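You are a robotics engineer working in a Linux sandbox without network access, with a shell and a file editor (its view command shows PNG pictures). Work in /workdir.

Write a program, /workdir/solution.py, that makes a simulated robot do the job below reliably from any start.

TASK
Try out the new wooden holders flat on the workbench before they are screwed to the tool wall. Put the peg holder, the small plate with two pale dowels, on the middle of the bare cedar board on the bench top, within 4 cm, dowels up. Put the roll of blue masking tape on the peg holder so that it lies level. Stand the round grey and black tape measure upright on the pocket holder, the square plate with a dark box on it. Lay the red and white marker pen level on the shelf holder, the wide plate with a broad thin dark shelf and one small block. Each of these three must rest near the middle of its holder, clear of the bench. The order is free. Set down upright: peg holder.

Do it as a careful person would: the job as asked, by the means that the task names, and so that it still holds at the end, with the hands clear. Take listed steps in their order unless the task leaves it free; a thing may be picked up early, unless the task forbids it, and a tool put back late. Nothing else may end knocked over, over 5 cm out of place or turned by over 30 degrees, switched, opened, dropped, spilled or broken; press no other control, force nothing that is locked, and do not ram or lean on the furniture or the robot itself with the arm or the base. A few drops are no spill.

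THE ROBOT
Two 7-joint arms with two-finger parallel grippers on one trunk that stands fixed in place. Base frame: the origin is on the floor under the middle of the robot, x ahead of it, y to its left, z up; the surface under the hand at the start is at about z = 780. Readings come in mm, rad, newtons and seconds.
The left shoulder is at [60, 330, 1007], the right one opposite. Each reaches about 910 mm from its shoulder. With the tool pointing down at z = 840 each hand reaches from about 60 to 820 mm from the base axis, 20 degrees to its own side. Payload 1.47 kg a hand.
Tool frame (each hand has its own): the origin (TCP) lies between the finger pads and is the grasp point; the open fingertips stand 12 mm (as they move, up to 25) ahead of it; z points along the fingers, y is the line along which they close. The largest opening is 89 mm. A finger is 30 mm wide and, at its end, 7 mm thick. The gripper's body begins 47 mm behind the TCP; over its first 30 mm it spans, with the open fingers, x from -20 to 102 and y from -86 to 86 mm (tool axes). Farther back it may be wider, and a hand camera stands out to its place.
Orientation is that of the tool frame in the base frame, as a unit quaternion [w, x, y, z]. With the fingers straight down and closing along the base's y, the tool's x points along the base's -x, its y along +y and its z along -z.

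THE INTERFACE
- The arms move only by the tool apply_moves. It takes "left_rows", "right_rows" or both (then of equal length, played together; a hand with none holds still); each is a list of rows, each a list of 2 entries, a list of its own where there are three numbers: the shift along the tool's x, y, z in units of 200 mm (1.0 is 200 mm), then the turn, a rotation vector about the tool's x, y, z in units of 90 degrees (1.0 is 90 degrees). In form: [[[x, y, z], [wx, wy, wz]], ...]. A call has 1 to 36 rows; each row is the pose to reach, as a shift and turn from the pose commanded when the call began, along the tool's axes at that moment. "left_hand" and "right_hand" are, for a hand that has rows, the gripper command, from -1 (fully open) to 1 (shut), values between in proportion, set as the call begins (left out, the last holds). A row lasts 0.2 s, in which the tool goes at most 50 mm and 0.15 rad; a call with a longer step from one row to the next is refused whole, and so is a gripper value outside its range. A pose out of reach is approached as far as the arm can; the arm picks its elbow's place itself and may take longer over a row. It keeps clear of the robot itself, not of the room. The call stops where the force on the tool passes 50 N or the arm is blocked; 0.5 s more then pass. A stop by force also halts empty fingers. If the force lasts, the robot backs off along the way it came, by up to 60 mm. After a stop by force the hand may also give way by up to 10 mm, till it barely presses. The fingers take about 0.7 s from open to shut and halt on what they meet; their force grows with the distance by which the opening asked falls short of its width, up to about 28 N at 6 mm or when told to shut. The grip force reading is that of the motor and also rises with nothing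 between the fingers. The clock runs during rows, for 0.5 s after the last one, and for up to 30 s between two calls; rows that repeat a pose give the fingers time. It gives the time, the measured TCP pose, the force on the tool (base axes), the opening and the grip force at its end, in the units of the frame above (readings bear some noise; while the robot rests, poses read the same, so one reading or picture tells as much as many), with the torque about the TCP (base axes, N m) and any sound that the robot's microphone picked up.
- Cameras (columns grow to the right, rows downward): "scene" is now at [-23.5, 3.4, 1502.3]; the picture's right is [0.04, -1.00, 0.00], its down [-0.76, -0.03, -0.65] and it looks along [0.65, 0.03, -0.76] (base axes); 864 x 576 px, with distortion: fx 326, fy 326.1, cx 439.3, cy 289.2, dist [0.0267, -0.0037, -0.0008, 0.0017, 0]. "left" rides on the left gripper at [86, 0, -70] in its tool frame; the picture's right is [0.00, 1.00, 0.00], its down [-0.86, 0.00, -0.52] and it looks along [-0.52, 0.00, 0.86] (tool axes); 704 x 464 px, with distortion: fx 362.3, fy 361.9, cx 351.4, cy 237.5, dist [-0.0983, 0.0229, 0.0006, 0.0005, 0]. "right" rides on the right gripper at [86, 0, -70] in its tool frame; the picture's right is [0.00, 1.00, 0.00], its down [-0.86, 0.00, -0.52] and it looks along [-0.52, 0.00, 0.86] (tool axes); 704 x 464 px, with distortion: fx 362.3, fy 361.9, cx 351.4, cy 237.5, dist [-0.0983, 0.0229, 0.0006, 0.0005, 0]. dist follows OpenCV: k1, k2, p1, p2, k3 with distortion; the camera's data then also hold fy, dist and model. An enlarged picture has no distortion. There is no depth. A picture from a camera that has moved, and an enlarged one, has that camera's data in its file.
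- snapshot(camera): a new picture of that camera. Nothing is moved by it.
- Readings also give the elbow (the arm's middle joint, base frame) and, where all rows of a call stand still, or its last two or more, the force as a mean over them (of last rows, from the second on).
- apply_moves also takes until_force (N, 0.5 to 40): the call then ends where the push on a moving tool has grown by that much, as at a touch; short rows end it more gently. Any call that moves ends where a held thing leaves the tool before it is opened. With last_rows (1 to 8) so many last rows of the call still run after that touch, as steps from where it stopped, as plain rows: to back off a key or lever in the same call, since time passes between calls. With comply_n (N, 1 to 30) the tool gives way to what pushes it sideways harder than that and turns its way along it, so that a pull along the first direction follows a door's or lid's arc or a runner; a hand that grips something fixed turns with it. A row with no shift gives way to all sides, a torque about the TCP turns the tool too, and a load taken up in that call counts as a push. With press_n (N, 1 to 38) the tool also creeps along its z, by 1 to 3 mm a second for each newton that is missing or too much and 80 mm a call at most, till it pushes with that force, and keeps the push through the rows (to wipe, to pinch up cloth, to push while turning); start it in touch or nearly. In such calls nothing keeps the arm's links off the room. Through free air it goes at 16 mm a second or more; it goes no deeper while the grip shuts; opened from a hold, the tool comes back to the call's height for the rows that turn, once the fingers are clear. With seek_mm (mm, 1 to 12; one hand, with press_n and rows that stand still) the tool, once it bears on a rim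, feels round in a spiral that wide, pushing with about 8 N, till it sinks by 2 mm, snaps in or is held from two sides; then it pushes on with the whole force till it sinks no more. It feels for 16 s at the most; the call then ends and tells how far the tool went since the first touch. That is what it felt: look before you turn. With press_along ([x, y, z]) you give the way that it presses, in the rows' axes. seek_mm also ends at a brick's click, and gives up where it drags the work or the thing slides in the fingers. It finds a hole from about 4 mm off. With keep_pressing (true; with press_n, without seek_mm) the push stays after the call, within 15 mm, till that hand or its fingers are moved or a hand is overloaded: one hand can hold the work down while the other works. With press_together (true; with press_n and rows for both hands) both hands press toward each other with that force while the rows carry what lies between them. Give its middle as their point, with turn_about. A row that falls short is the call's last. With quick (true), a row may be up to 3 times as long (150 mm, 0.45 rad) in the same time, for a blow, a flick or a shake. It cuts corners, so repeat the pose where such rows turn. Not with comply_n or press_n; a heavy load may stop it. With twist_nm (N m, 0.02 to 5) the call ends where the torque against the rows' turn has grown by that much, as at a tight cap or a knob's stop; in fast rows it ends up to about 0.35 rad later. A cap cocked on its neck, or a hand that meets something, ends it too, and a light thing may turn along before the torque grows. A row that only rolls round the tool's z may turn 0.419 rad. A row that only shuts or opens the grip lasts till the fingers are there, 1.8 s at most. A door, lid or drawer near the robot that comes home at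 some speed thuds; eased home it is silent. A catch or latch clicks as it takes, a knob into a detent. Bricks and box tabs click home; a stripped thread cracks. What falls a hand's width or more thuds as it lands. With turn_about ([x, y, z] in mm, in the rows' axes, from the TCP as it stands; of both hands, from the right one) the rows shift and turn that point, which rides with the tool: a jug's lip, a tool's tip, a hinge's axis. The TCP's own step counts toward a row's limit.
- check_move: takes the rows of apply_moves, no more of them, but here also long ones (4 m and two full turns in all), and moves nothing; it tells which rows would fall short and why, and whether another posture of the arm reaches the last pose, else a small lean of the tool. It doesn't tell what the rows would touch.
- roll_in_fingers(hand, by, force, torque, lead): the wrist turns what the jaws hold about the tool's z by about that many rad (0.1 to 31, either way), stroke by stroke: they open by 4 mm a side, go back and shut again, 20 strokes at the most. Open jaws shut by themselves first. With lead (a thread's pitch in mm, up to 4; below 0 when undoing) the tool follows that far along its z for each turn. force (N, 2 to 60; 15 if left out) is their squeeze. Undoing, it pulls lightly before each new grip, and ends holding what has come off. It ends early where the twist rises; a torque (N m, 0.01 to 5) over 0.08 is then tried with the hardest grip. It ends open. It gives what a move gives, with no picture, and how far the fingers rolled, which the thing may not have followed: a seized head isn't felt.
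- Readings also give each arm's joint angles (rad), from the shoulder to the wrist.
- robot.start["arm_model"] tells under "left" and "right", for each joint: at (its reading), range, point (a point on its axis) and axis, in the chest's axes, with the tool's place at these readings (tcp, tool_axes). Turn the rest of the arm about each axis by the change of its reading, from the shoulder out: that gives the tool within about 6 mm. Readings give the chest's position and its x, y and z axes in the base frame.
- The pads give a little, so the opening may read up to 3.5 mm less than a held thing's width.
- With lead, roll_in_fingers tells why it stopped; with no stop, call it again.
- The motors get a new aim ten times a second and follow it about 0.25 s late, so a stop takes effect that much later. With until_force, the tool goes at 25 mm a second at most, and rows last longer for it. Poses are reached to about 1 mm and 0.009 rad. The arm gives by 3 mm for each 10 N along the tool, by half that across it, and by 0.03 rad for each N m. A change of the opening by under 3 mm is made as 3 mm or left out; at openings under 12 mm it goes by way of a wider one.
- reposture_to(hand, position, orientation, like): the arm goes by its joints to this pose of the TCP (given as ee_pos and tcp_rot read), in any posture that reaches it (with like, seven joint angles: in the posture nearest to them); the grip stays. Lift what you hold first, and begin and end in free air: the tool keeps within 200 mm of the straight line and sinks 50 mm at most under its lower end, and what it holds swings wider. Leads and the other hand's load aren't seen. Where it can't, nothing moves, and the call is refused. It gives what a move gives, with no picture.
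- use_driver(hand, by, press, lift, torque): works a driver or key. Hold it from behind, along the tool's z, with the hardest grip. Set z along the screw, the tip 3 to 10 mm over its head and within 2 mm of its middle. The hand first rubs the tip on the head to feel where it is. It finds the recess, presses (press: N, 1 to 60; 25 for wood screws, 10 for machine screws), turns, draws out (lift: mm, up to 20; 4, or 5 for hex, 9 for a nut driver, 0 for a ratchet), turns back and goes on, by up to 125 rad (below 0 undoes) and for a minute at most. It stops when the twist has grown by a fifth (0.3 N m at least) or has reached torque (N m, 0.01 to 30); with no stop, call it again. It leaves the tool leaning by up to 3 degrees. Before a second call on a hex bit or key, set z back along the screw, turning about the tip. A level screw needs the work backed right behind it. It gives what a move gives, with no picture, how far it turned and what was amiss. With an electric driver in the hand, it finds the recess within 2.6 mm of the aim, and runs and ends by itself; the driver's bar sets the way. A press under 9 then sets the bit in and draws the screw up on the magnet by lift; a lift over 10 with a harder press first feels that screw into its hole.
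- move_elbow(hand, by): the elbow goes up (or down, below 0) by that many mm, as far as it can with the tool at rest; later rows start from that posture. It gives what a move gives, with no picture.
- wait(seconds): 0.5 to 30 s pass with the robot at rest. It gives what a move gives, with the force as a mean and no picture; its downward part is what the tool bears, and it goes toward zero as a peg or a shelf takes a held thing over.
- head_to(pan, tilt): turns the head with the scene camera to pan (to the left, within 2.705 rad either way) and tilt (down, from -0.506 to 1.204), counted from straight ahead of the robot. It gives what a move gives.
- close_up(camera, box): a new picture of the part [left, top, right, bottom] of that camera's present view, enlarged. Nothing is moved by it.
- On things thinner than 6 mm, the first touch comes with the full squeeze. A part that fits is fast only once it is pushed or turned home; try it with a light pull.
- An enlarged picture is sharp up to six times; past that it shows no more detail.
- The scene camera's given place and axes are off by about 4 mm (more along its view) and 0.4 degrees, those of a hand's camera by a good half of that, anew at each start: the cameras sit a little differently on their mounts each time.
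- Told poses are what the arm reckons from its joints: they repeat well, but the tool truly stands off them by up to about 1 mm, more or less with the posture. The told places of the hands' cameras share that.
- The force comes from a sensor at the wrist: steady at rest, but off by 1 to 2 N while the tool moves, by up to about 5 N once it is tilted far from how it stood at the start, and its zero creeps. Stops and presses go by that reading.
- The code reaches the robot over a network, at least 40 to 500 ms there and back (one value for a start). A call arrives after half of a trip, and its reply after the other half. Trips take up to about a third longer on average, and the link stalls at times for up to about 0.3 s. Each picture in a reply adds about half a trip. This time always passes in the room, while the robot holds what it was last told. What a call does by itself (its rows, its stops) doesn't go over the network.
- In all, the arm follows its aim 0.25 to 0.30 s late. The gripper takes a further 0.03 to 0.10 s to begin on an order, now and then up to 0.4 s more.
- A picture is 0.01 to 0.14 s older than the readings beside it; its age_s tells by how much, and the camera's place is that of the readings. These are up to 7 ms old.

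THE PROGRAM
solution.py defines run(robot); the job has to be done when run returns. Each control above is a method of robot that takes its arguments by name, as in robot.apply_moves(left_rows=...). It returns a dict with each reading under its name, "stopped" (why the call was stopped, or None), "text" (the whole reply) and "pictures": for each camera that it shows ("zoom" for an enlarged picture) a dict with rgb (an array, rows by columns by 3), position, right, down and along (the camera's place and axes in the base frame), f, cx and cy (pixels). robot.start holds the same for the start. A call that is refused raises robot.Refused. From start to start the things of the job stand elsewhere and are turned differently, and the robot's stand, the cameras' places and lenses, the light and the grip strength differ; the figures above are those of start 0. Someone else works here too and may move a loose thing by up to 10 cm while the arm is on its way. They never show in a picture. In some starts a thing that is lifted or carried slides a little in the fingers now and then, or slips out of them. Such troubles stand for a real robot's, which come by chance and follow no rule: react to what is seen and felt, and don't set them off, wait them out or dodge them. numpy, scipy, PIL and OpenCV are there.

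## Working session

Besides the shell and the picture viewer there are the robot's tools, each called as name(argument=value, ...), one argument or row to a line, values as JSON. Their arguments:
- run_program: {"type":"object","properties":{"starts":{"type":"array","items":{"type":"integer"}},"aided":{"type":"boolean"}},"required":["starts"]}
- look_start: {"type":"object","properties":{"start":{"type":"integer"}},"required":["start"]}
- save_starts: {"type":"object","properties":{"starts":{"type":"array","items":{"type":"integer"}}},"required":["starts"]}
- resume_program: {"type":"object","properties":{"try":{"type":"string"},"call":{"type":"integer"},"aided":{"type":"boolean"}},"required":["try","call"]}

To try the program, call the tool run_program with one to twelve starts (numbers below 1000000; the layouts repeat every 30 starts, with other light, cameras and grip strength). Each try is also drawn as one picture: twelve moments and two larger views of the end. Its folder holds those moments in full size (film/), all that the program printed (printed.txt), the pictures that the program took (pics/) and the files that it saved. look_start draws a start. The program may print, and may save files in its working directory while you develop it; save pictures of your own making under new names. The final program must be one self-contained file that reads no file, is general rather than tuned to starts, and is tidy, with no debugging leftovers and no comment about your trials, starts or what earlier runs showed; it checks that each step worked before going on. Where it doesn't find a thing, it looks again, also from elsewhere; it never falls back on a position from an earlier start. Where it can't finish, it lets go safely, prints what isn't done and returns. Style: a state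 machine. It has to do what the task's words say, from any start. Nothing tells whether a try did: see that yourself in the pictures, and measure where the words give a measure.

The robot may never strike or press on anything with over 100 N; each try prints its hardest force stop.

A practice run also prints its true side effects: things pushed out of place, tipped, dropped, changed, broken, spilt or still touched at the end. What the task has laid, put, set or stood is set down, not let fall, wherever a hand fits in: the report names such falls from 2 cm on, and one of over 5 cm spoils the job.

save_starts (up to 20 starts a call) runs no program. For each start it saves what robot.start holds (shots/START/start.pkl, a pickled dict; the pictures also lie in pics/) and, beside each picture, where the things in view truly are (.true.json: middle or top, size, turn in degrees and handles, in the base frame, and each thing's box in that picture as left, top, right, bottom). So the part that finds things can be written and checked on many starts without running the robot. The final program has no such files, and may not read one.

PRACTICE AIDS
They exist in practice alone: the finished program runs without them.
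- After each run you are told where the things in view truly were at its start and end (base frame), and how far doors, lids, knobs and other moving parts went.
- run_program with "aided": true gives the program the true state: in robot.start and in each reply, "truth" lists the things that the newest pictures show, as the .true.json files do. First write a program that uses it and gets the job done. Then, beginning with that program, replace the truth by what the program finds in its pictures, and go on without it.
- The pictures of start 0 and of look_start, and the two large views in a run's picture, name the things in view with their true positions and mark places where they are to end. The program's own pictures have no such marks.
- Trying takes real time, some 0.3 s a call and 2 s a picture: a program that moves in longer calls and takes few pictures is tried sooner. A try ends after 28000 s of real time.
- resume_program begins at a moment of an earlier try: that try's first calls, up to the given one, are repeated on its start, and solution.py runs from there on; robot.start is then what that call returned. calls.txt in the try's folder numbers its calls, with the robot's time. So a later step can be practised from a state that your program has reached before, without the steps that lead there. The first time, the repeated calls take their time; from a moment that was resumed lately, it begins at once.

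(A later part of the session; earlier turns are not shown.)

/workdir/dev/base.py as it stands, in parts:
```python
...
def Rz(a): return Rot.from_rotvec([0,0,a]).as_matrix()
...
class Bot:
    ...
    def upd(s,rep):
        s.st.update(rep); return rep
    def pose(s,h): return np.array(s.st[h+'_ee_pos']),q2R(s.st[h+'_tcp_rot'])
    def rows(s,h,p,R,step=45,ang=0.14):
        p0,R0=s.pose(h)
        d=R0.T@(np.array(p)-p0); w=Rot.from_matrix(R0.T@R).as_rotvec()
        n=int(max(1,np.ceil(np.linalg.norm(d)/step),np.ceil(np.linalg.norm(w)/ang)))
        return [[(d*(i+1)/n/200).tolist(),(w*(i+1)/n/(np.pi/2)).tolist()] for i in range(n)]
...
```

```bash
cd /workdir; head -44 runs/004_start0/printed.txt | cut -c1-230
```

```text
marker pen left cost 3.4532821801222813  skew 0 lean 7.999999999999972
  [8] entry t=14 tcp [641.9  27.2 979.6] gap 34.6 0.1 F [0.1, 0.1, 0.1] (array([100.7,   2.1, 206.4]), [757.0, -29.0, 789.0], -25.0, 0, [780.0, 798.0])
  [10] hover t=16 tcp [685.6   3.9 918.7] gap 34.6 0.1 F [0.1, 0.1, 0.2] (array([ 59.6,  -0.2, 139.5]), [757.0, -29.0, 789.0], -25.0, 0, [780.0, 798.0])
  [12] near t=18 tcp [696.4  -0.  849.5] gap 34.6 0.1 F [0.3, -0.1, 0.8] (array([58. ,  0.3, 69.4]), [757.0, -29.0, 789.0], -25.0, 0, [780.0, 798.0])
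  [13] pick t=21 tcp [699.   -1.9 807.2] gap 34.6 0.0 F [0.1, 0.3, 0.0] (array([60.9,  0.2, 26.9]), [757.0, -29.0, 789.0], -25.0, 0, [780.0, 798.0])
   err [-1.3 -0.   1.2] 0.1635233660975854
  [14] shut t=23 tcp [699.1  -1.9 807.4] gap 16.6 27.7 F [0.0, 0.3, 1.6] (array([61.2,  1.2, 27.1]), [757.0, -30.0, 789.0], -25.0, 0, [780.0, 798.0])
  [16] lifted t=25 tcp [700.1  -2.3 914.5] gap 16.6 27.7 F [0.1, 0.1, -0.7] (array([61.1,  0.8, 27.1]), [758.0, -30.0, 896.0], -25.0, 0, [887.0, 905.0])
  [18] over t=30 tcp [706.7 451.1 915.6] gap 16.6 28.0 F [-0.2, -0.2, 0.1] (array([60.5,  1.8, 27.5]), [697.0, 388.0, 897.0], -97.0, 0, [888.0, 906.0])
   fix [ 2.   0.7 -1. ]
  [20] low t=34 tcp [707.1 452.1 835.1] gap 16.6 28.3 F [0.2, -0.1, -0.2] (array([61.5,  1.1, 27.1]), [698.0, 388.0, 817.0], -97.0, 0, [808.0, 826.0])
   [21] stopped: apply_moves stopped in row 14 (left hand): the force on the tool changed by as much as was asked; the commanded pose now lies on the row's line, as far along as the tool got
  [21] down t=38 tcp [707.6 452.6 823.1] gap 16.6 28.0 F [0.1, 0.2, 0.7] (array([62.1,  1. , 26.9]), [699.0, 388.0, 805.0], -96.0, 0, [796.0, 814.0])
   dz -0.5
  [22] open t=40 tcp [707.6 452.5 823.2] gap 26.2 0.2 F [0.2, 0.1, 0.2] (array([61.9,  1. , 27. ]), [699.0, 388.0, 805.0], -97.0, 0, [796.0, 814.0])
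  [25] back t=43 tcp [709.3 467.4 931.2] gap 26.2 0.1 F [0.4, 0.0, 0.0] (array([ 61.9,   0. , 136. ]), [699.0, 388.0, 805.0], -97.0, 0, [796.0, 814.0])
  REL [20.   1.4 25. ] 0
tape measure left cost 0.25000000000000056  skew 0.0 lean 8.537736562175269e-07
  [32] entry t=54 tcp [375.6 -54.9 977.6] gap 63.7 0.0 F [0.0, 0.2, 0.1] (array([ -0.3,   0.4, 164.6]), [375.0, -55.0, 813.0], -126.0, 1, [780.0, 847.0])
  [34] hover t=55 tcp [374.8 -55.  932.3] gap 63.7 0.1 F [0.0, 0.1, 0.4] (array([  0.3,  -0.5, 119.3]), [375.0, -55.0, 813.0], -126.0, 1, [780.0, 847.0])
  [36] near t=57 tcp [374.9 -54.3 861.5] gap 63.7 0.1 F [-0.1, -0.4, 0.2] (array([ 0.7, -0.6, 48.5]), [375.0, -55.0, 813.0], -126.0, 1, [780.0, 847.0])
  [37] pick t=60 tcp [375.8 -55.6 821.4] gap 63.7 0.2 F [0.3, 0.2, 0.1] (array([-0. ,  1. ,  8.4]), [375.0, -55.0, 813.0], -126.0, 1, [780.0, 847.0])
   err [ 0.  -1.   0.1] 0.25623781855635447
  [38] shut t=62 tcp [375.8 -55.5 821.4] gap 32.0 27.9 F [0.5, -0.2, 0.1] (array([-0.6,  0.2,  8.4]), [376.0, -55.0, 813.0], -126.0, 0, [780.0, 847.0])
  [40] lifted t=64 tcp [374.5 -55.3 922.1] gap 32.0 27.8 F [0.2, 0.0, -2.7] (array([0.1, 0.6, 8.1]), [374.0, -55.0, 914.0], -126.0, 1, [880.0, 948.0])
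  [42] over t=66 tcp [ 357.8 -223.7  923. ] gap 32.0 27.7 F [-0.3, 0.2, -2.7] (array([-0.6,  0.9,  8. ]), [357.0, -223.0, 915.0], -96.0, 0, [882.0, 949.0])
   fix [ 0.8 -0.7 -0.5]
  [44] low t=68 tcp [ 359.  -224.   909.2] gap 32.0 27.6 F [0.0, -0.1, -2.4] (array([-0. ,  0. ,  8.2]), [359.0, -224.0, 901.0], -96.0, 0, [867.0, 935.0])
   [45] stopped: apply_moves stopped in row 12 (left hand): the force on the tool changed by as much as was asked; the commanded pose now lies on the row's line, as far along as the tool got
  [45] down t=71 tcp [ 358.7 -224.6  897.4] gap 32.0 27.3 F [0.0, 0.0, -2.7] (array([-0.5,  0.8,  7.4]), [358.0, -224.0, 890.0], -96.0, 0, [856.0, 923.0])
   dz 0.39999999999997726
  [46] open t=72 tcp [ 358.7 -224.5  897.3] gap 43.5 0.0 F [0.1, 0.0, 0.0] (array([-0.5, -0.2,  8.3]), [359.0, -224.0, 889.0], -96.0, 1, [856.0, 923.0])
  [49] back t=76 tcp [ 358.5 -224.5 1007.6] gap 43.5 0.1 F [0.0, 0.2, 0.4] (array([  0.1,  -0.5, 118.6]), [359.0, -224.0, 889.0], -96.0, 1, [856.0, 923.0])
  REL [  0.4 -13.  109.5] 1
peg holder left cost 0.38333333333333336  skew 0.0 lean 0.0
  [55] entry t=85 tcp [387.9 354.9 977.6] gap 35.5 0.0 F [0.2, 0.1, 0.1] (array([ 10. , -33.5, 151.5]), [405.0, 325.0, 826.0], -44.0, 0, [780.0, 872.0])
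  [57] hover t=86 tcp [388.7 354.8 967.6] gap 35.5 0.0 F [-0.1, 0.0, 0.3] (array([  9.8, -31.7, 141.8]), [405.0, 325.0, 826.0], -44.0, 0, [780.0, 872.0])
  [59] near t=87 tcp [387.7 355.3 898.2] gap 35.5 0.0 F [0.1, 0.5, 0.6] (array([  9.7, -33.8,  72.1]), [405.0, 325.0, 826.0], -44.0, 0, [780.0, 872.0])
  [60] pick t=90 tcp [388.1 354.7 857. ] gap 35.5 0.0 F [0.2, -0.1, 0.2] (array([  9.6, -32.9,  30.9]), [405.0, 325.0, 826.0], -44.0, 0, [780.0, 872.0])
   err [ 0.  -0.2  0.4] 0.30740545380091316
  [61] shut t=92 tcp [388.1 354.4 856.9] gap 12.2 27.9 F [-0.1, 0.3, 0.3] (array([  9.4, -32.5,  31. ]), [405.0, 325.0, 826.0], -44.0, 0, [780.0, 872.0])
  [63] lifted t=94 tcp [387.7 354.6 898.3] gap 12.2 28.0 F [0.0, 0.1, -1.2] (array([  9.2, -33.1,  31.2]), [405.0, 325.0, 867.0], -44.0, 0, [821.0, 914.0])
  [65] over t=97 tcp [600.5 109.8 899.2] gap 12.2 27.8 F [-0.2, -0.3, -1.1] (array([  9.7, -33.6,  31.4]), [591.0, 76.0, 868.0], -89.0, 0, [821.0, 914.0])
   fix [-0.1  0.8  0.8]
```

View /workdir/runs/004_start0/film.png

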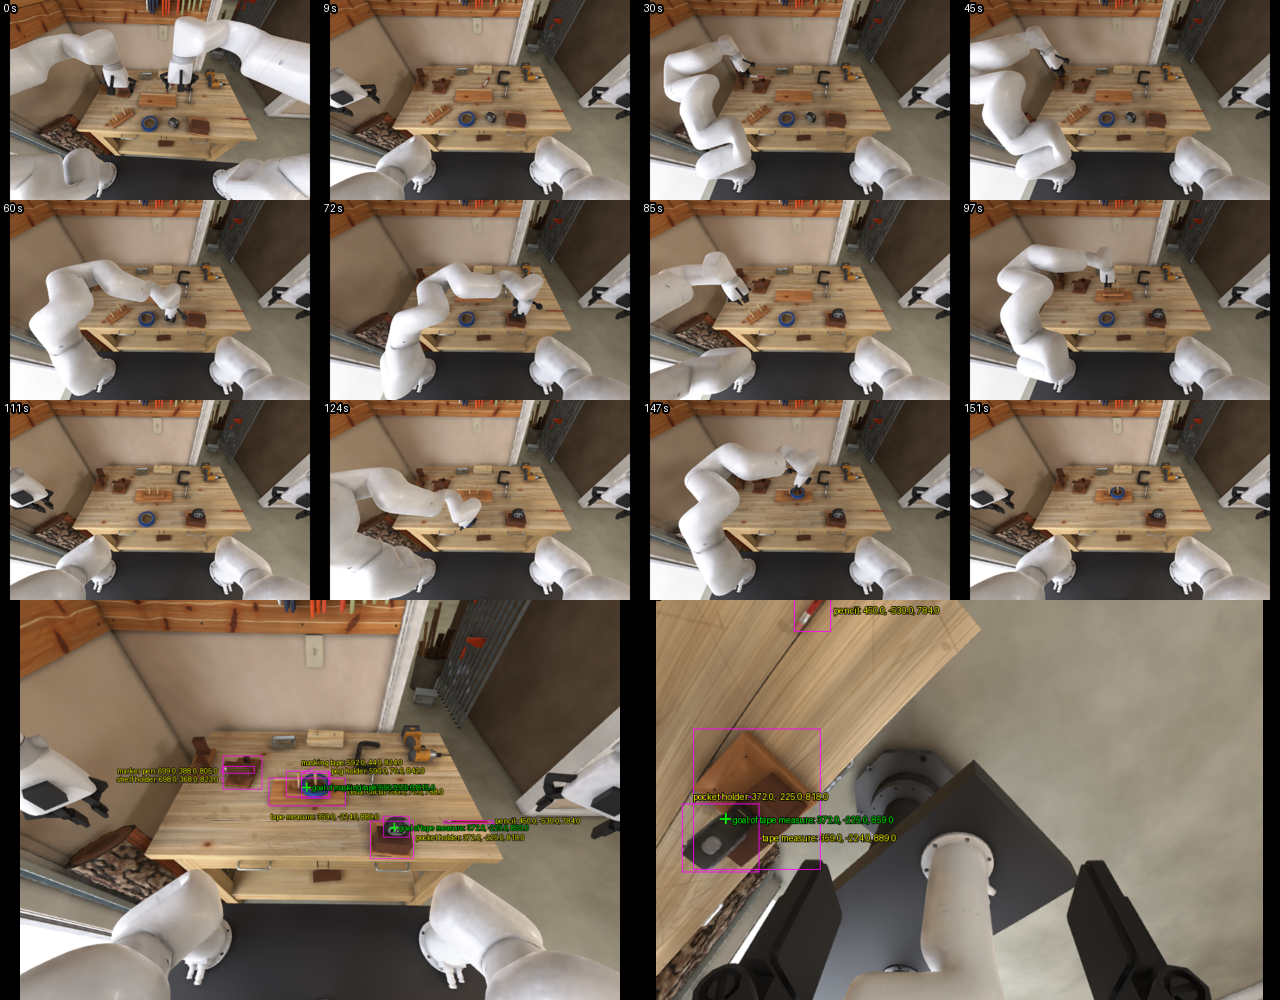

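```bash
cd /workdir; cat > dev/ex3.py <<'E'
def run(robot):
    np.set_printoptions(precision=1,suppress=True,linewidth=200)
    print([k for k in robot.start])
    b=Bot(robot); h='left'
    def T():
        t={t['name']:t for t in b.st['truth']}; return t['masking tape'],t['peg holder']
    def rel(w):
        r,p=T(); y=np.radians(p['yaw']); d=Rz(-y)@(np.array(r['centre'])-p['centre'])
        print(w,'rel',d,'ring',r['centre'],r['tilt'],r['foot_top_z'],'peg',p['centre'],p['yaw'],p['tilt'],'F',b.st[h+'_ft_force'],b.st['stopped'] and b.st['stopped'][:30]); return d
    def go(d,step=2,**k):
        p,R=b.pose(h); rows=b.rows(h,p+d,R,step)[:36]; b.upd(robot.apply_moves(left_rows=rows,**k))
    def local(v): return Rz(np.radians(T()[1]['yaw']))@np.array(v,float)
    d=rel('start')
    go(local([-d[0],11.5-d[1],0]),10); d=rel('over both'); go(local([-d[0],11.5-d[1],0]),2); rel('over both')
    for dx in (0,0.7,-1.4):
        go(local([dx,0,0]),1)
        go(np.array([0,0,882-T()[0]['foot_top_z'][0]]),1,until_force=4); rel('down')
        go(np.array([0,0,893-T()[0]['foot_top_z'][0]]),3)
    d=rel('up'); go(local([42-d[0],8-d[1],0]),10); go(np.array([0,0,855-T()[0]['foot_top_z'][0]]),4,until_force=5); rel('round one')
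    for i in range(6): go(local([-3,0,0])); rel('toward other')
    go(local([36,0,0]),4)
    for i in range(5): go(local([2,0,0])); rel('away')
    d=rel('.'); go(local([42-d[0],2-d[1],0]),4); go(np.array([0,0,815-T()[0]['foot_top_z'][0]]),3,until_force=5)
    for i in range(7): go(local([-2.5,0,0])); rel('low toward')
E
cat dev/base.py dev/ex3.py > solution.py
```

```text
(no output)
```

resume_program(
  try="004_start0",
  call=88,
  aided=true,
)

```text
start 0: the program ran to its end; ended at 184 s after 34 calls; force stops 0; side effects: masking tape is still touched; picture: runs/005_start0/film.png
truly, at the start (base frame, mm): peg holder middle [405.0, 325.0, 826.0], turned -44.0 degrees; cedar offcut middle [590.0, 76.0, 788.0], turned -90.0 degrees; masking tape middle [368.0, 114.0, 792.0], turned -21.0 degrees; tape measure middle [375.0, -55.0, 813.0], turned -126.0 degrees; pocket holder middle [372.0, -225.0, 818.0], turned -96.0 degrees; marker pen middle [757.0, -29.0, 789.0], turned -25.0 degrees; shelf holder middle [698.0, 368.0, 823.0], turned 83.0 degrees; wood screw middle [454.0, 278.0, 809.0], turned -7.0 degrees; wood screw middle [356.0, 372.0, 809.0], turned -44.0 degrees; wood screw middle [633.0, 376.0, 809.0], turned 83.0 degrees; clamp screw middle [653.0, -201.0, 793.0], turned to -0.0 degrees (shut 0.0, open 360.0)
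truly, at the end (base frame, mm): peg holder middle [594.0, 79.0, 842.0], turned -90.0 degrees; cedar offcut middle [590.0, 76.0, 788.0], turned -90.0 degrees; masking tape middle [595.0, 48.0, 828.0], turned -31.0 degrees; tape measure middle [359.0, -224.0, 889.0], turned -96.0 degrees; pocket holder middle [372.0, -225.0, 818.0], turned -96.0 degrees; marker pen middle [699.0, 388.0, 805.0], turned -97.0 degrees; shelf holder middle [698.0, 368.0, 823.0], turned 83.0 degrees; wood screw middle [594.0, 11.0, 825.0], turned -53.0 degrees; wood screw middle [593.0, 147.0, 825.0], turned -90.0 degrees; clamp screw middle [653.0, -201.0, 793.0], turned to -0.0 degrees (shut 0.0, open 360.0); left bench drawer middle [525.0, 272.0, 645.0], slid to 0.0 (shut 0.0, open 360.0); large c-clamp middle [815.0, -194.0, 793.0], turned -102.0 degrees; clamp pad middle [762.0, -224.0, 793.0], slid to -0.0 (shut -18.0, open 120.0); pencil middle [450.0, -530.0, 784.0], turned -90.0 degrees; right bench drawer middle [525.0, -253.0, 645.0], slid to 0.0 (shut 0.0, open 360.0); pine block middle [935.0, 6.0, 799.0], turned -93.0 degrees
truly, parts that move: clamp screw turns from 0 (shut) to 360 (open) degrees: -0 at the start, -0 to -0 on the way, -0 at the end; clamp pad slides from -18 (shut) to 120 (open) mm: -0 at the start, -0 to -0 on the way, -0 at the end; left bench drawer slides from 0 (shut) to 360 (open) mm: 0 at the start, 0 to 0 on the way, 0 at the end; right bench drawer slides from 0 (shut) to 360 (open) mm: 0 at the start, 0 to 0 on the way, 0 at the end
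] -90.0 0 F [0.0, -0.2, -0.9] None
toward other rel [39.  8. 26.] ring [599.0, 38.0, 868.0] 1 [855.0, 882.0] peg [591.0, 77.0, 842.0] -90.0 0 F [0.1, 0.2, -0.8] None
toward other rel [35.  8. 27.] ring [599.0, 42.0, 869.0] 1 [855.0, 882.0] peg [591.0, 77.0, 842.0] -90.0 0 F [0.1, 0.0, -0.9] None
toward other rel [32.  9. 27.] ring [600.0, 45.0, 869.0] 1 [855.0, 883.0] peg [591.0, 77.0, 842.0] -90.0 0 F [0.0, -0.2, -0.9] None
toward other rel [29.  9. 26.] ring [600.0, 48.0, 868.0] 1 [855.0, 882.0] peg [591.0, 77.0, 842.0] -90.0 0 F [0.1, -0.3, -1.2] None
toward other rel [29.1  7.5 27. ] ring [600.0, 51.0, 869.0] 1 [855.0, 882.0] peg [592.0, 80.0, 842.0] -89.0 0 F [-0.1, -0.6, -0.7] None
toward other rel [28.1  7.5 27. ] ring [600.0, 54.0, 869.0] 1 [855.0, 883.0] peg [592.0, 82.0, 842.0] -89.0 0 F [0.2, -0.7, -1.1] None
away rel [66.1  6.8 27. ] ring [600.0, 16.0, 869.0] 1 [855.0, 882.0] peg [592.0, 82.0, 842.0] -89.0 0 F [0.1, 0.7, -1.1] None
away rel [65.  8. 26.] ring [600.0, 14.0, 868.0] 1 [855.0, 882.0] peg [592.0, 79.0, 842.0] -90.0 0 F [-0.2, 0.5, -0.9] None
away rel [65.  8. 26.] ring [600.0, 12.0, 868.0] 1 [855.0, 882.0] peg [592.0, 77.0, 842.0] -90.0 0 F [0.0, 0.3, -1.1] None
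away rel [65.  8. 26.] ring [600.0, 10.0, 868.0] 1 [855.0, 882.0] peg [592.0, 75.0, 842.0] -90.0 0 F [0.0, 0.5, -0.8] None
away rel [65.  8. 26.] ring [600.0, 8.0, 868.0] 1 [854.0, 882.0] peg [592.0, 73.0, 842.0] -90.0 0 F [0.0, 0.4, -0.9] None
. rel [65.  8. 26.] ring [600.0, 8.0, 868.0] 1 [854.0, 882.0] peg [592.0, 73.0, 842.0] -90.0 0 F [0.0, 0.4, -0.9] None
low toward rel [ 40.   3. -13.] ring [595.0, 33.0, 829.0] 1 [815.0, 842.0] peg [592.0, 73.0, 842.0] -90.0 0 F [0.0, 0.2, -0.8] None
low toward rel [ 37.   2. -14.] ring [594.0, 36.0, 828.0] 1 [815.0, 842.0] peg [592.0, 73.0, 842.0] -90.0 0 F [0.0, 0.0, -0.9] None
low toward rel [ 35.   2. -14.] ring [594.0, 38.0, 828.0] 1 [815.0, 842.0] peg [592.0, 73.0, 842.0] -90.0 0 F [-0.1, 0.0, -0.9] None
low toward rel [ 32.   2. -13.] ring [594.0, 41.0, 829.0] 1 [815.0, 842.0] peg [592.0, 73.0, 842.0] -90.0 0 F [0.1, -0.1, -1.0] None
low toward rel [ 31.   2. -14.] ring [594.0, 43.0, 828.0] 1 [815.0, 842.0] peg [592.0, 74.0, 842.0] -90.0 0 F [0.1, -0.7, -0.9] None
low toward rel [ 31.   2. -13.] ring [595.0, 46.0, 829.0] 1 [815.0, 842.0] peg [593.0, 77.0, 842.0] -90.0 0 F [-0.1, -0.3, -1.1] None
low toward rel [ 31.   1. -14.] ring [595.0, 48.0, 828.0] 1 [815.0, 842.0] peg [594.0, 79.0, 842.0] -90.0 0 F [-0.2, -0.5, -1.0] None
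```

```bash
cd /workdir; ls -la . src dev runs; cat src/10_geom.py src/20_shapes.py
```

```text
.:
total 44
drwxr-xr-x  9 agent agent 4096 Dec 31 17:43 .
drwxr-xr-x 22 root  root  4096 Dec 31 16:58 ..
drwxr-xr-x  2 agent agent 4096 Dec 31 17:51 dev
-rw-r--r--  1 agent agent  627 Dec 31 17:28 lay.py
drwxr-xr-x  2 agent agent 4096 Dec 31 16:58 pics
drwxr-xr-x  6 agent agent 4096 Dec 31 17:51 runs
drwxr-xr-x 22 agent agent 4096 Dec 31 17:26 shots
-rw-r--r--  1 agent agent 3250 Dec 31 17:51 solution.py
drwxr-xr-x  2 agent agent 4096 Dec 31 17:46 src
drwxr-xr-x  3 agent agent 4096 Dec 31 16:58 start0
drwxr-xr-x  2 agent agent 4096 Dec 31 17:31 v

dev:
total 72
drwxr-xr-x 2 agent agent 4096 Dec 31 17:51 .
drwxr-xr-x 9 agent agent 4096 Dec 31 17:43 ..
-rw-r--r-- 1 agent agent 4774 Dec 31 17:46 aided1.py
-rw-r--r-- 1 agent agent 1736 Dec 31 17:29 base.py
-rw-r--r-- 1 agent agent 1341 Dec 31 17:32 cam.py
-rw-r--r-- 1 agent agent 1418 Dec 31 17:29 ex1.py
-rw-r--r-- 1 agent agent 2502 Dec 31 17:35 ex2.py
-rw-r--r-- 1 agent agent 1514 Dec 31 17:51 ex3.py
-rw-r--r-- 1 agent agent 2043 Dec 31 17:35 kin.py
-rw-r--r-- 1 agent agent  709 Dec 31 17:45 lib.py
-rw-r--r-- 1 agent agent 2697 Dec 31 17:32 meas.py
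-rw-r--r-- 1 agent agent 1814 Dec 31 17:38 meas2.py
-rw-r--r-- 1 agent agent 1315 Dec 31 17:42 meas3.py
-rw-r--r-- 1 agent agent  665 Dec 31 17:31 mont.py
-rw-r--r-- 1 agent agent  977 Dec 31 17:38 simik.py
-rw-r--r-- 1 agent agent 1723 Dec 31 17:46 spy.py
-rw-r--r-- 1 agent agent 1262 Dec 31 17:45 tplan.py

runs:
total 24
drwxr-xr-x 6 agent agent 4096 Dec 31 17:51 .
drwxr-xr-x 9 agent agent 4096 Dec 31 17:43 ..
drwxr-xr-x 4 agent agent 4096 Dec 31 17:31 002_start1
drwxr-xr-x 4 agent agent 4096 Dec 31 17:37 003_start1
drwxr-xr-x 4 agent agent 4096 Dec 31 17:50 004_start0
drwxr-xr-x 4 agent agent 4096 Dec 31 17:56 005_start0

src:
total 52
drwxr-xr-x 2 agent agent  4096 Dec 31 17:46 .
drwxr-xr-x 9 agent agent  4096 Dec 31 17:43 ..
-rw-r--r-- 1 agent agent  2530 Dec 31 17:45 10_geom.py
-rw-r--r-- 1 agent agent 10059 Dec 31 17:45 20_shapes.py
-rw-r--r-- 1 agent agent  4692 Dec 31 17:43 30_arm.py
-rw-r--r-- 1 agent agent 14979 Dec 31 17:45 40_plan.py
-rw-r--r-- 1 agent agent  2857 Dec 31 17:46 60_robot.py
import functools
import itertools
from dataclasses import dataclass, replace

import cv2
import numpy as np
from scipy.spatial import cKDTree
from scipy.spatial.transform import Rotation

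BENCH = 780.0     # height of the bench top
PLATE = 16.0      # thickness of the holders' plates and of the cedar board
HANDS = ("left", "right")


# ---------------------------------------------------------------------------
# Poses (4 x 4 matrices; mm, and degrees for turns)
# ---------------------------------------------------------------------------

def shift(x=0.0, y=0.0, z=0.0):
    pose = np.eye(4)
    pose[:3, 3] = x, y, z
    return pose


def turn(x=0.0, y=0.0, z=0.0):
    """A turn by the rotation vector (x, y, z)."""
    pose = np.eye(4)
    pose[:3, :3] = cv2.Rodrigues(np.radians([x, y, z]))[0]
    return pose


def inverse(pose):
    return np.linalg.inv(pose)


def carry(pose, points):
    """Points of the pose's own frame, given in the outer frame."""
    return np.asarray(points, float) @ pose[:3, :3].T + pose[:3, 3]


def unit(v):
    return v / np.maximum(np.linalg.norm(v, axis=-1, keepdims=True), 1e-9)


def rotation_vector(rotation):
    return Rotation.from_matrix(rotation).as_rotvec()


def heading(pose):
    return np.degrees(np.arctan2(pose[1, 0], pose[0, 0]))


def slope(pose, axis=2):
    """Angle between one of the pose's axes and the vertical."""
    return np.degrees(np.arccos(np.clip(pose[2, axis], -1, 1)))


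def distance(a, b):
    return np.linalg.norm(a[:3, 3] - b[:3, 3])


def angle_between(a, b):
    return np.degrees(np.linalg.norm(rotation_vector(a[:3, :3].T @ b[:3, :3])))


def raised(pose, z):
    return shift(z=z - pose[2, 3]) @ pose


def line(a, b, steps, spin=0.0):
    """Poses after a up to b; spin (+-360) takes the turn about the vertical the other way round."""
    t = np.arange(1, steps + 1)[:, None] / steps
    whole = b[:3, :3] @ a[:3, :3].T
    yaw = np.arctan2(whole[1, 0] - whole[0, 1], whole[0, 0] + whole[1, 1])
    rest = rotation_vector(turn(z=-np.degrees(yaw))[:3, :3] @ whole)
    about_vertical = Rotation.from_rotvec(t * [0, 0, yaw + np.radians(spin)])
    poses = np.tile(np.eye(4), (steps, 1, 1))
    poses[:, :3, :3] = (about_vertical * Rotation.from_rotvec(t * rest)).as_matrix() @ a[:3, :3]
    poses[:, :3, 3] = a[:3, 3] + t * (b[:3, 3] - a[:3, 3])
    return poses


def steps_between(a, b, mm, degrees, spin=0.0):
    turned = abs(abs(spin) - angle_between(a, b))
    return int(max(1, np.ceil(distance(a, b) / mm), np.ceil(turned / degrees)))


# ---------------------------------------------------------------------------
# Shapes of the things
# ---------------------------------------------------------------------------

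class Prism:
    """A convex outline (anticlockwise) drawn out along the z axis of its frame."""

    def __init__(self, outline, z0, z1, colour, frame=np.eye(4), solid=True, rims=(0, 1), sides=True):
        self.outline = np.asarray(outline, float)
        self.levels, self.colour, self.frame = (z0, z1), colour, frame
        self.solid, self.rims, self.sides = solid, rims, sides
        self.runs = np.roll(self.outline, -1, 0) - self.outline
        self.outward = unit(np.c_[self.runs[:, 1], -self.runs[:, 0], np.zeros(len(self.runs))])
        normals = np.vstack([self.outward, [0, 0, -1], [0, 0, 1]])
        offsets = np.r_[(self.outward[:, :2] * self.outline).sum(1), -z0, z1]
        self.normals = normals @ frame[:3, :3].T
        self.offsets = offsets + self.normals @ frame[:3, 3]

    def border(self, step):
        """Evenly spaced points round the outline, and the side that each lies on."""
        ends = np.r_[0, np.cumsum(np.linalg.norm(self.runs, axis=1))]
        count = max(8, round(ends[-1] / step))
        along = (np.arange(count) + 0.5) * ends[-1] / count
        side = np.searchsorted(ends, along) - 1
        share = (along - ends[side]) / np.diff(ends)[side]
        return self.outline[side] + self.runs[side] * share[:, None], side

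    def spaced(self, low, high, step):
        count = max(1, round((high - low) / step))
        return low + (np.arange(count) + 0.5) * (high - low) / count

    def faces(self, step):
        """Points on the faces, with their normals."""
        border, side = self.border(step)
        rows = [(*xy, z, *self.outward[s]) for xy, s in zip(border, side) for z in self.spaced(*self.levels, step)]
        low, high = self.outline.min(0), self.outline.max(0)
        for xy in itertools.product(self.spaced(low[0], high[0], step), self.spaced(low[1], high[1], step)):
            if (((xy - self.outline) * self.outward[:, :2]).sum(1) < 0).all():
                rows += [(*xy, self.levels[0], 0, 0, -1), (*xy, self.levels[1], 0, 0, 1)]
        return self.placed(np.array(rows))

    def edges(self, step):
        """Points on the edges: place, direction, the two faces' normals; and whether the edge is sharp."""
        border, side = self.border(step)
        rows, sharp = [], []
        for rim in self.rims:
            rows += [(*xy, self.levels[rim], *unit(self.runs[s]), 0, *self.outward[s], 0, 0, 2 * rim - 1)
                     for xy, s in zip(border, side)]
        sharp += [True] * len(rows)
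        for corner in range(len(self.outline) if self.sides else 0):
            before, after = self.outward[corner - 1], self.outward[corner]
            for z in self.spaced(*self.levels, step):
                rows.append((*self.outline[corner], z, 0, 0, 1, *before, *after))
                sharp.append(before @ after < 0.5)
        return self.placed(np.array(rows).reshape(-1, 12)), np.array(sharp, bool)

    def placed(self, rows):
        vectors = rows.reshape(len(rows), rows.shape[1] // 3, 3) @ self.frame[:3, :3].T
        vectors[:, 0] += self.frame[:3, 3]
        return vectors


def block(x0, x1, y0, y1, z0, z1, colour, **options):
    return Prism([(x0, y0), (x1, y0), (x1, y1), (x0, y1)], z0, z1, colour, **options)


def arc(radius, degrees):
    return radius * np.c_[np.cos(np.radians(degrees)), np.sin(np.radians(degrees))]


def rod(radius, z0, z1, colour, frame=np.eye(4), corners=16, **options):
    return Prism(arc(radius, np.arange(corners) * 360 / corners), z0, z1, colour, frame, **options)


def screw(x, y):
    return rod(4.5, PLATE, 50, None, shift(x, y), 8, rims=(), sides=False)


class Shape:
    """A rigid thing made of prisms, sampled for the planner and for the fit to pictures."""

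    def __init__(self, parts, step=5.0):
        self.solids = [part for part in parts if part.solid]
        faces = [part.faces(step) for part in self.solids]
        colours = np.concatenate([[part.colour] * len(f) for part, f in zip(self.solids, faces)])
        faces = np.concatenate(faces)
        outer = ~self.contains(faces[:, 0] + 0.5 * faces[:, 1])
        self.faces, self.colours = faces[outer], colours[outer]
        edges, sharp = (np.concatenate(each) for each in zip(*(part.edges(step) for part in parts)))
        outer = ~self.contains(edges[:, 0] + 0.5 * unit(edges[:, 2] + edges[:, 3]), -0.2)
        self.edges, self.sharp = edges[outer], sharp[outer]
        self.points = np.vstack([self.faces[:, 0], self.edges[self.sharp, 0]])
        self.centre = (self.points.min(0) + self.points.max(0)) / 2
        self.radius = np.linalg.norm(self.points - self.centre, axis=1).max()

    def contains(self, points, margin=0.0):
        inside = np.zeros(len(points), bool)
        for part in self.solids:
            inside |= (points @ part.normals.T < part.offsets + margin).all(1)
        return inside

    def hides(self, eye, points, grown=0.0):
        """Whether the sight line from the eye to each point passes through the shape."""
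        hidden = np.zeros(len(points), bool)
        rays = points - eye
        for part in self.solids:
            rate = rays @ part.normals.T
            with np.errstate(divide="ignore", invalid="ignore"):
                reach = (part.offsets + grown - part.normals @ eye) / rate
            enter = np.where(rate < 0, reach, 0).max(1)
            leave = np.where(rate >= 0, reach, 1).min(1)
            hidden |= enter < np.minimum(leave, 1)
        return hidden


# Holders and the board have their origin under the plate's middle; the three loose things at their own middle.
DOWELS = [shift(x, 1, PLATE) @ turn(x=-8) for x in (-33, 33)]
DOWEL_LENGTH = 76.0
BOX_TOP = 76.0
ALONG_X, ALONG_Y = turn(y=90), turn(x=90)
SHAPES = {
    "cedar board": Shape([block(-150, 150, -69, 69, 0, PLATE, "cedar")], 8),
    "peg holder": Shape(
        [block(-85, 85, -35, 35, 0, PLATE, "plate"), screw(-68, 0), screw(68, 0)]
        + [rod(6, 0, DOWEL_LENGTH, "dowel", dowel) for dowel in DOWELS]),
    "pocket holder": Shape(
        [block(-65, 65, -65, 65, 0, PLATE, "plate"), block(-55, 55, -59, 5, BOX_TOP - 10, BOX_TOP, "dark wood"),
         block(-55, 55, -59, -47, PLATE, BOX_TOP - 10, "dark wood", rims=(0,)),
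         block(-55, -43, -47, 5, PLATE, BOX_TOP - 10, "dark wood", rims=(0,)),
         block(43, 55, -47, 5, PLATE, BOX_TOP - 10, "dark wood", rims=(0,))]),
    "shelf holder": Shape(
        [block(-55, 55, -85, 85, 0, PLATE, "red plate"), block(-50, 50, 19.5, 36.5, PLATE, 86, "dark wood"),
         block(-50, 50, 36.5, 46.5, 74, 86, "dark wood"), block(-12, 12, -67, -43, PLATE, 46, "dark wood"),
         screw(0, -18), screw(0, 66)]),
    "masking tape": Shape(
        [Prism(np.vstack([arc(56, [a, a + 20]), arc(38.5, [a + 20, a])]), -12.3, 12.3, "blue", rims=(), sides=False)
         for a in range(0, 360, 20)]
        + [rod(56, -12.3, 12.3, None, corners=48, solid=False),
           rod(41, -12.3, 12.3, None, corners=48, solid=False, sides=False)]),
    "tape measure": Shape(
        [Prism(np.vstack([[(-35, -30), (-32, -33.5), (32, -33.5), (35, -30)], arc(34, range(0, 181, 15))]),
               -15.5, 15.5, "black", ALONG_Y),
         rod(28, -18, 18, "grey", ALONG_Y, 24)], 4),
    "marker pen": Shape(
        [rod(8.4, -67.5, -60, "red", ALONG_X), rod(8.5, -60, 19, "white", ALONG_X),
         rod(9, 19, 67.5, "red", ALONG_X)], 4),
}


FINGER_BOXES, BODY_BOXES = slice(0, 3), slice(3, None)


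@functools.lru_cache(maxsize=None)
def gripper_boxes(gap):
    """The hand as boxes (x0, x1, y0, y1, z0, z1) in the tool frame; each has a twin at -y."""
    half = gap / 2
    tip = fingertip(gap)
    corner_y = np.interp(gap, [0, 18, 33, 89], [52, 60, 67, 87])
    corner_z = np.interp(gap, [0, 18, 33, 89], [-35, -39, -44, -62])
    link_y, link_z = (half + 18 + corner_y) / 2, (tip - 43 + corner_z) / 2
    return np.array([
        (-16, 16, half, half + 7, tip - 41, tip - 2), (-13, 13, half, half + 7, tip - 2, tip),      # pad
        (-9, 9, half + 7, half + 14, tip - 43, tip - 7),                                          # finger
        (-14, 14, min(half + 4, 20), half + 18, -50, tip - 41),                                     # inner link
        (-7, 7, half, link_y, -90, tip - 45), (-7, 7, half, corner_y, -90, (link_z + corner_z) / 2),  # outer link
        (-23, 23, 0, 51, -80, -45), (-31, 31, 0, 51, -115, -80), (-38, 38, 0, 53, -200, -115),      # body
        (-55, -30, 0, 17, -117, -78),
        (75, 110, 0, 16, -98, -62), (30, 80, 0, 5, -130, -85)])                                     # camera


def fingertip(gap):
    """How far the fingertips stand ahead of the tool's origin."""
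    return np.interp(gap, [0, 33, 60, 89], [25.5, 25, 21, 13])


def gripper_clearance(tool, gap, points):
    """Smallest distance from the hand to any of the points (30 at the most)."""
    local = carry(inverse(tool), points)
    local[:, 1] = np.abs(local[:, 1])
    boxes = gripper_boxes(gap)
    low, high = boxes[:, 0::2], boxes[:, 1::2]
    local = local[((local > low.min(0) - 30) & (local < high.max(0) + 30)).all(1)]
    outside = np.maximum(low[:, None] - local, local - high[:, None])
    apart = np.linalg.norm(np.maximum(outside, 0), axis=2) + np.minimum(outside.max(2), 0)
    return apart.min(initial=30.0)


def gripper_lowest(tool, gap, parts=slice(None)):
    """Height of the lowest corner of the hand, or of some of its boxes."""
    boxes = gripper_boxes(gap)[parts]
    up = tool[2, :3] * [1, -np.sign(tool[2, 1]), 1]
    return tool[2, 3] + np.minimum(boxes[:, 0::2] * up, boxes[:, 1::2] * up).sum(1).min()


@functools.lru_cache(maxsize=None)
def gripper_points(gap):
    """Points on the hand's forward faces, in the tool frame."""
    return np.array([(x, side * y, z1) for x0, x1, y0, y1, _, z1 in gripper_boxes(gap)
                     for x in np.linspace(x0, x1, 3) for y in np.linspace(y0, y1, 3) for side in (-1, 1)])
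```

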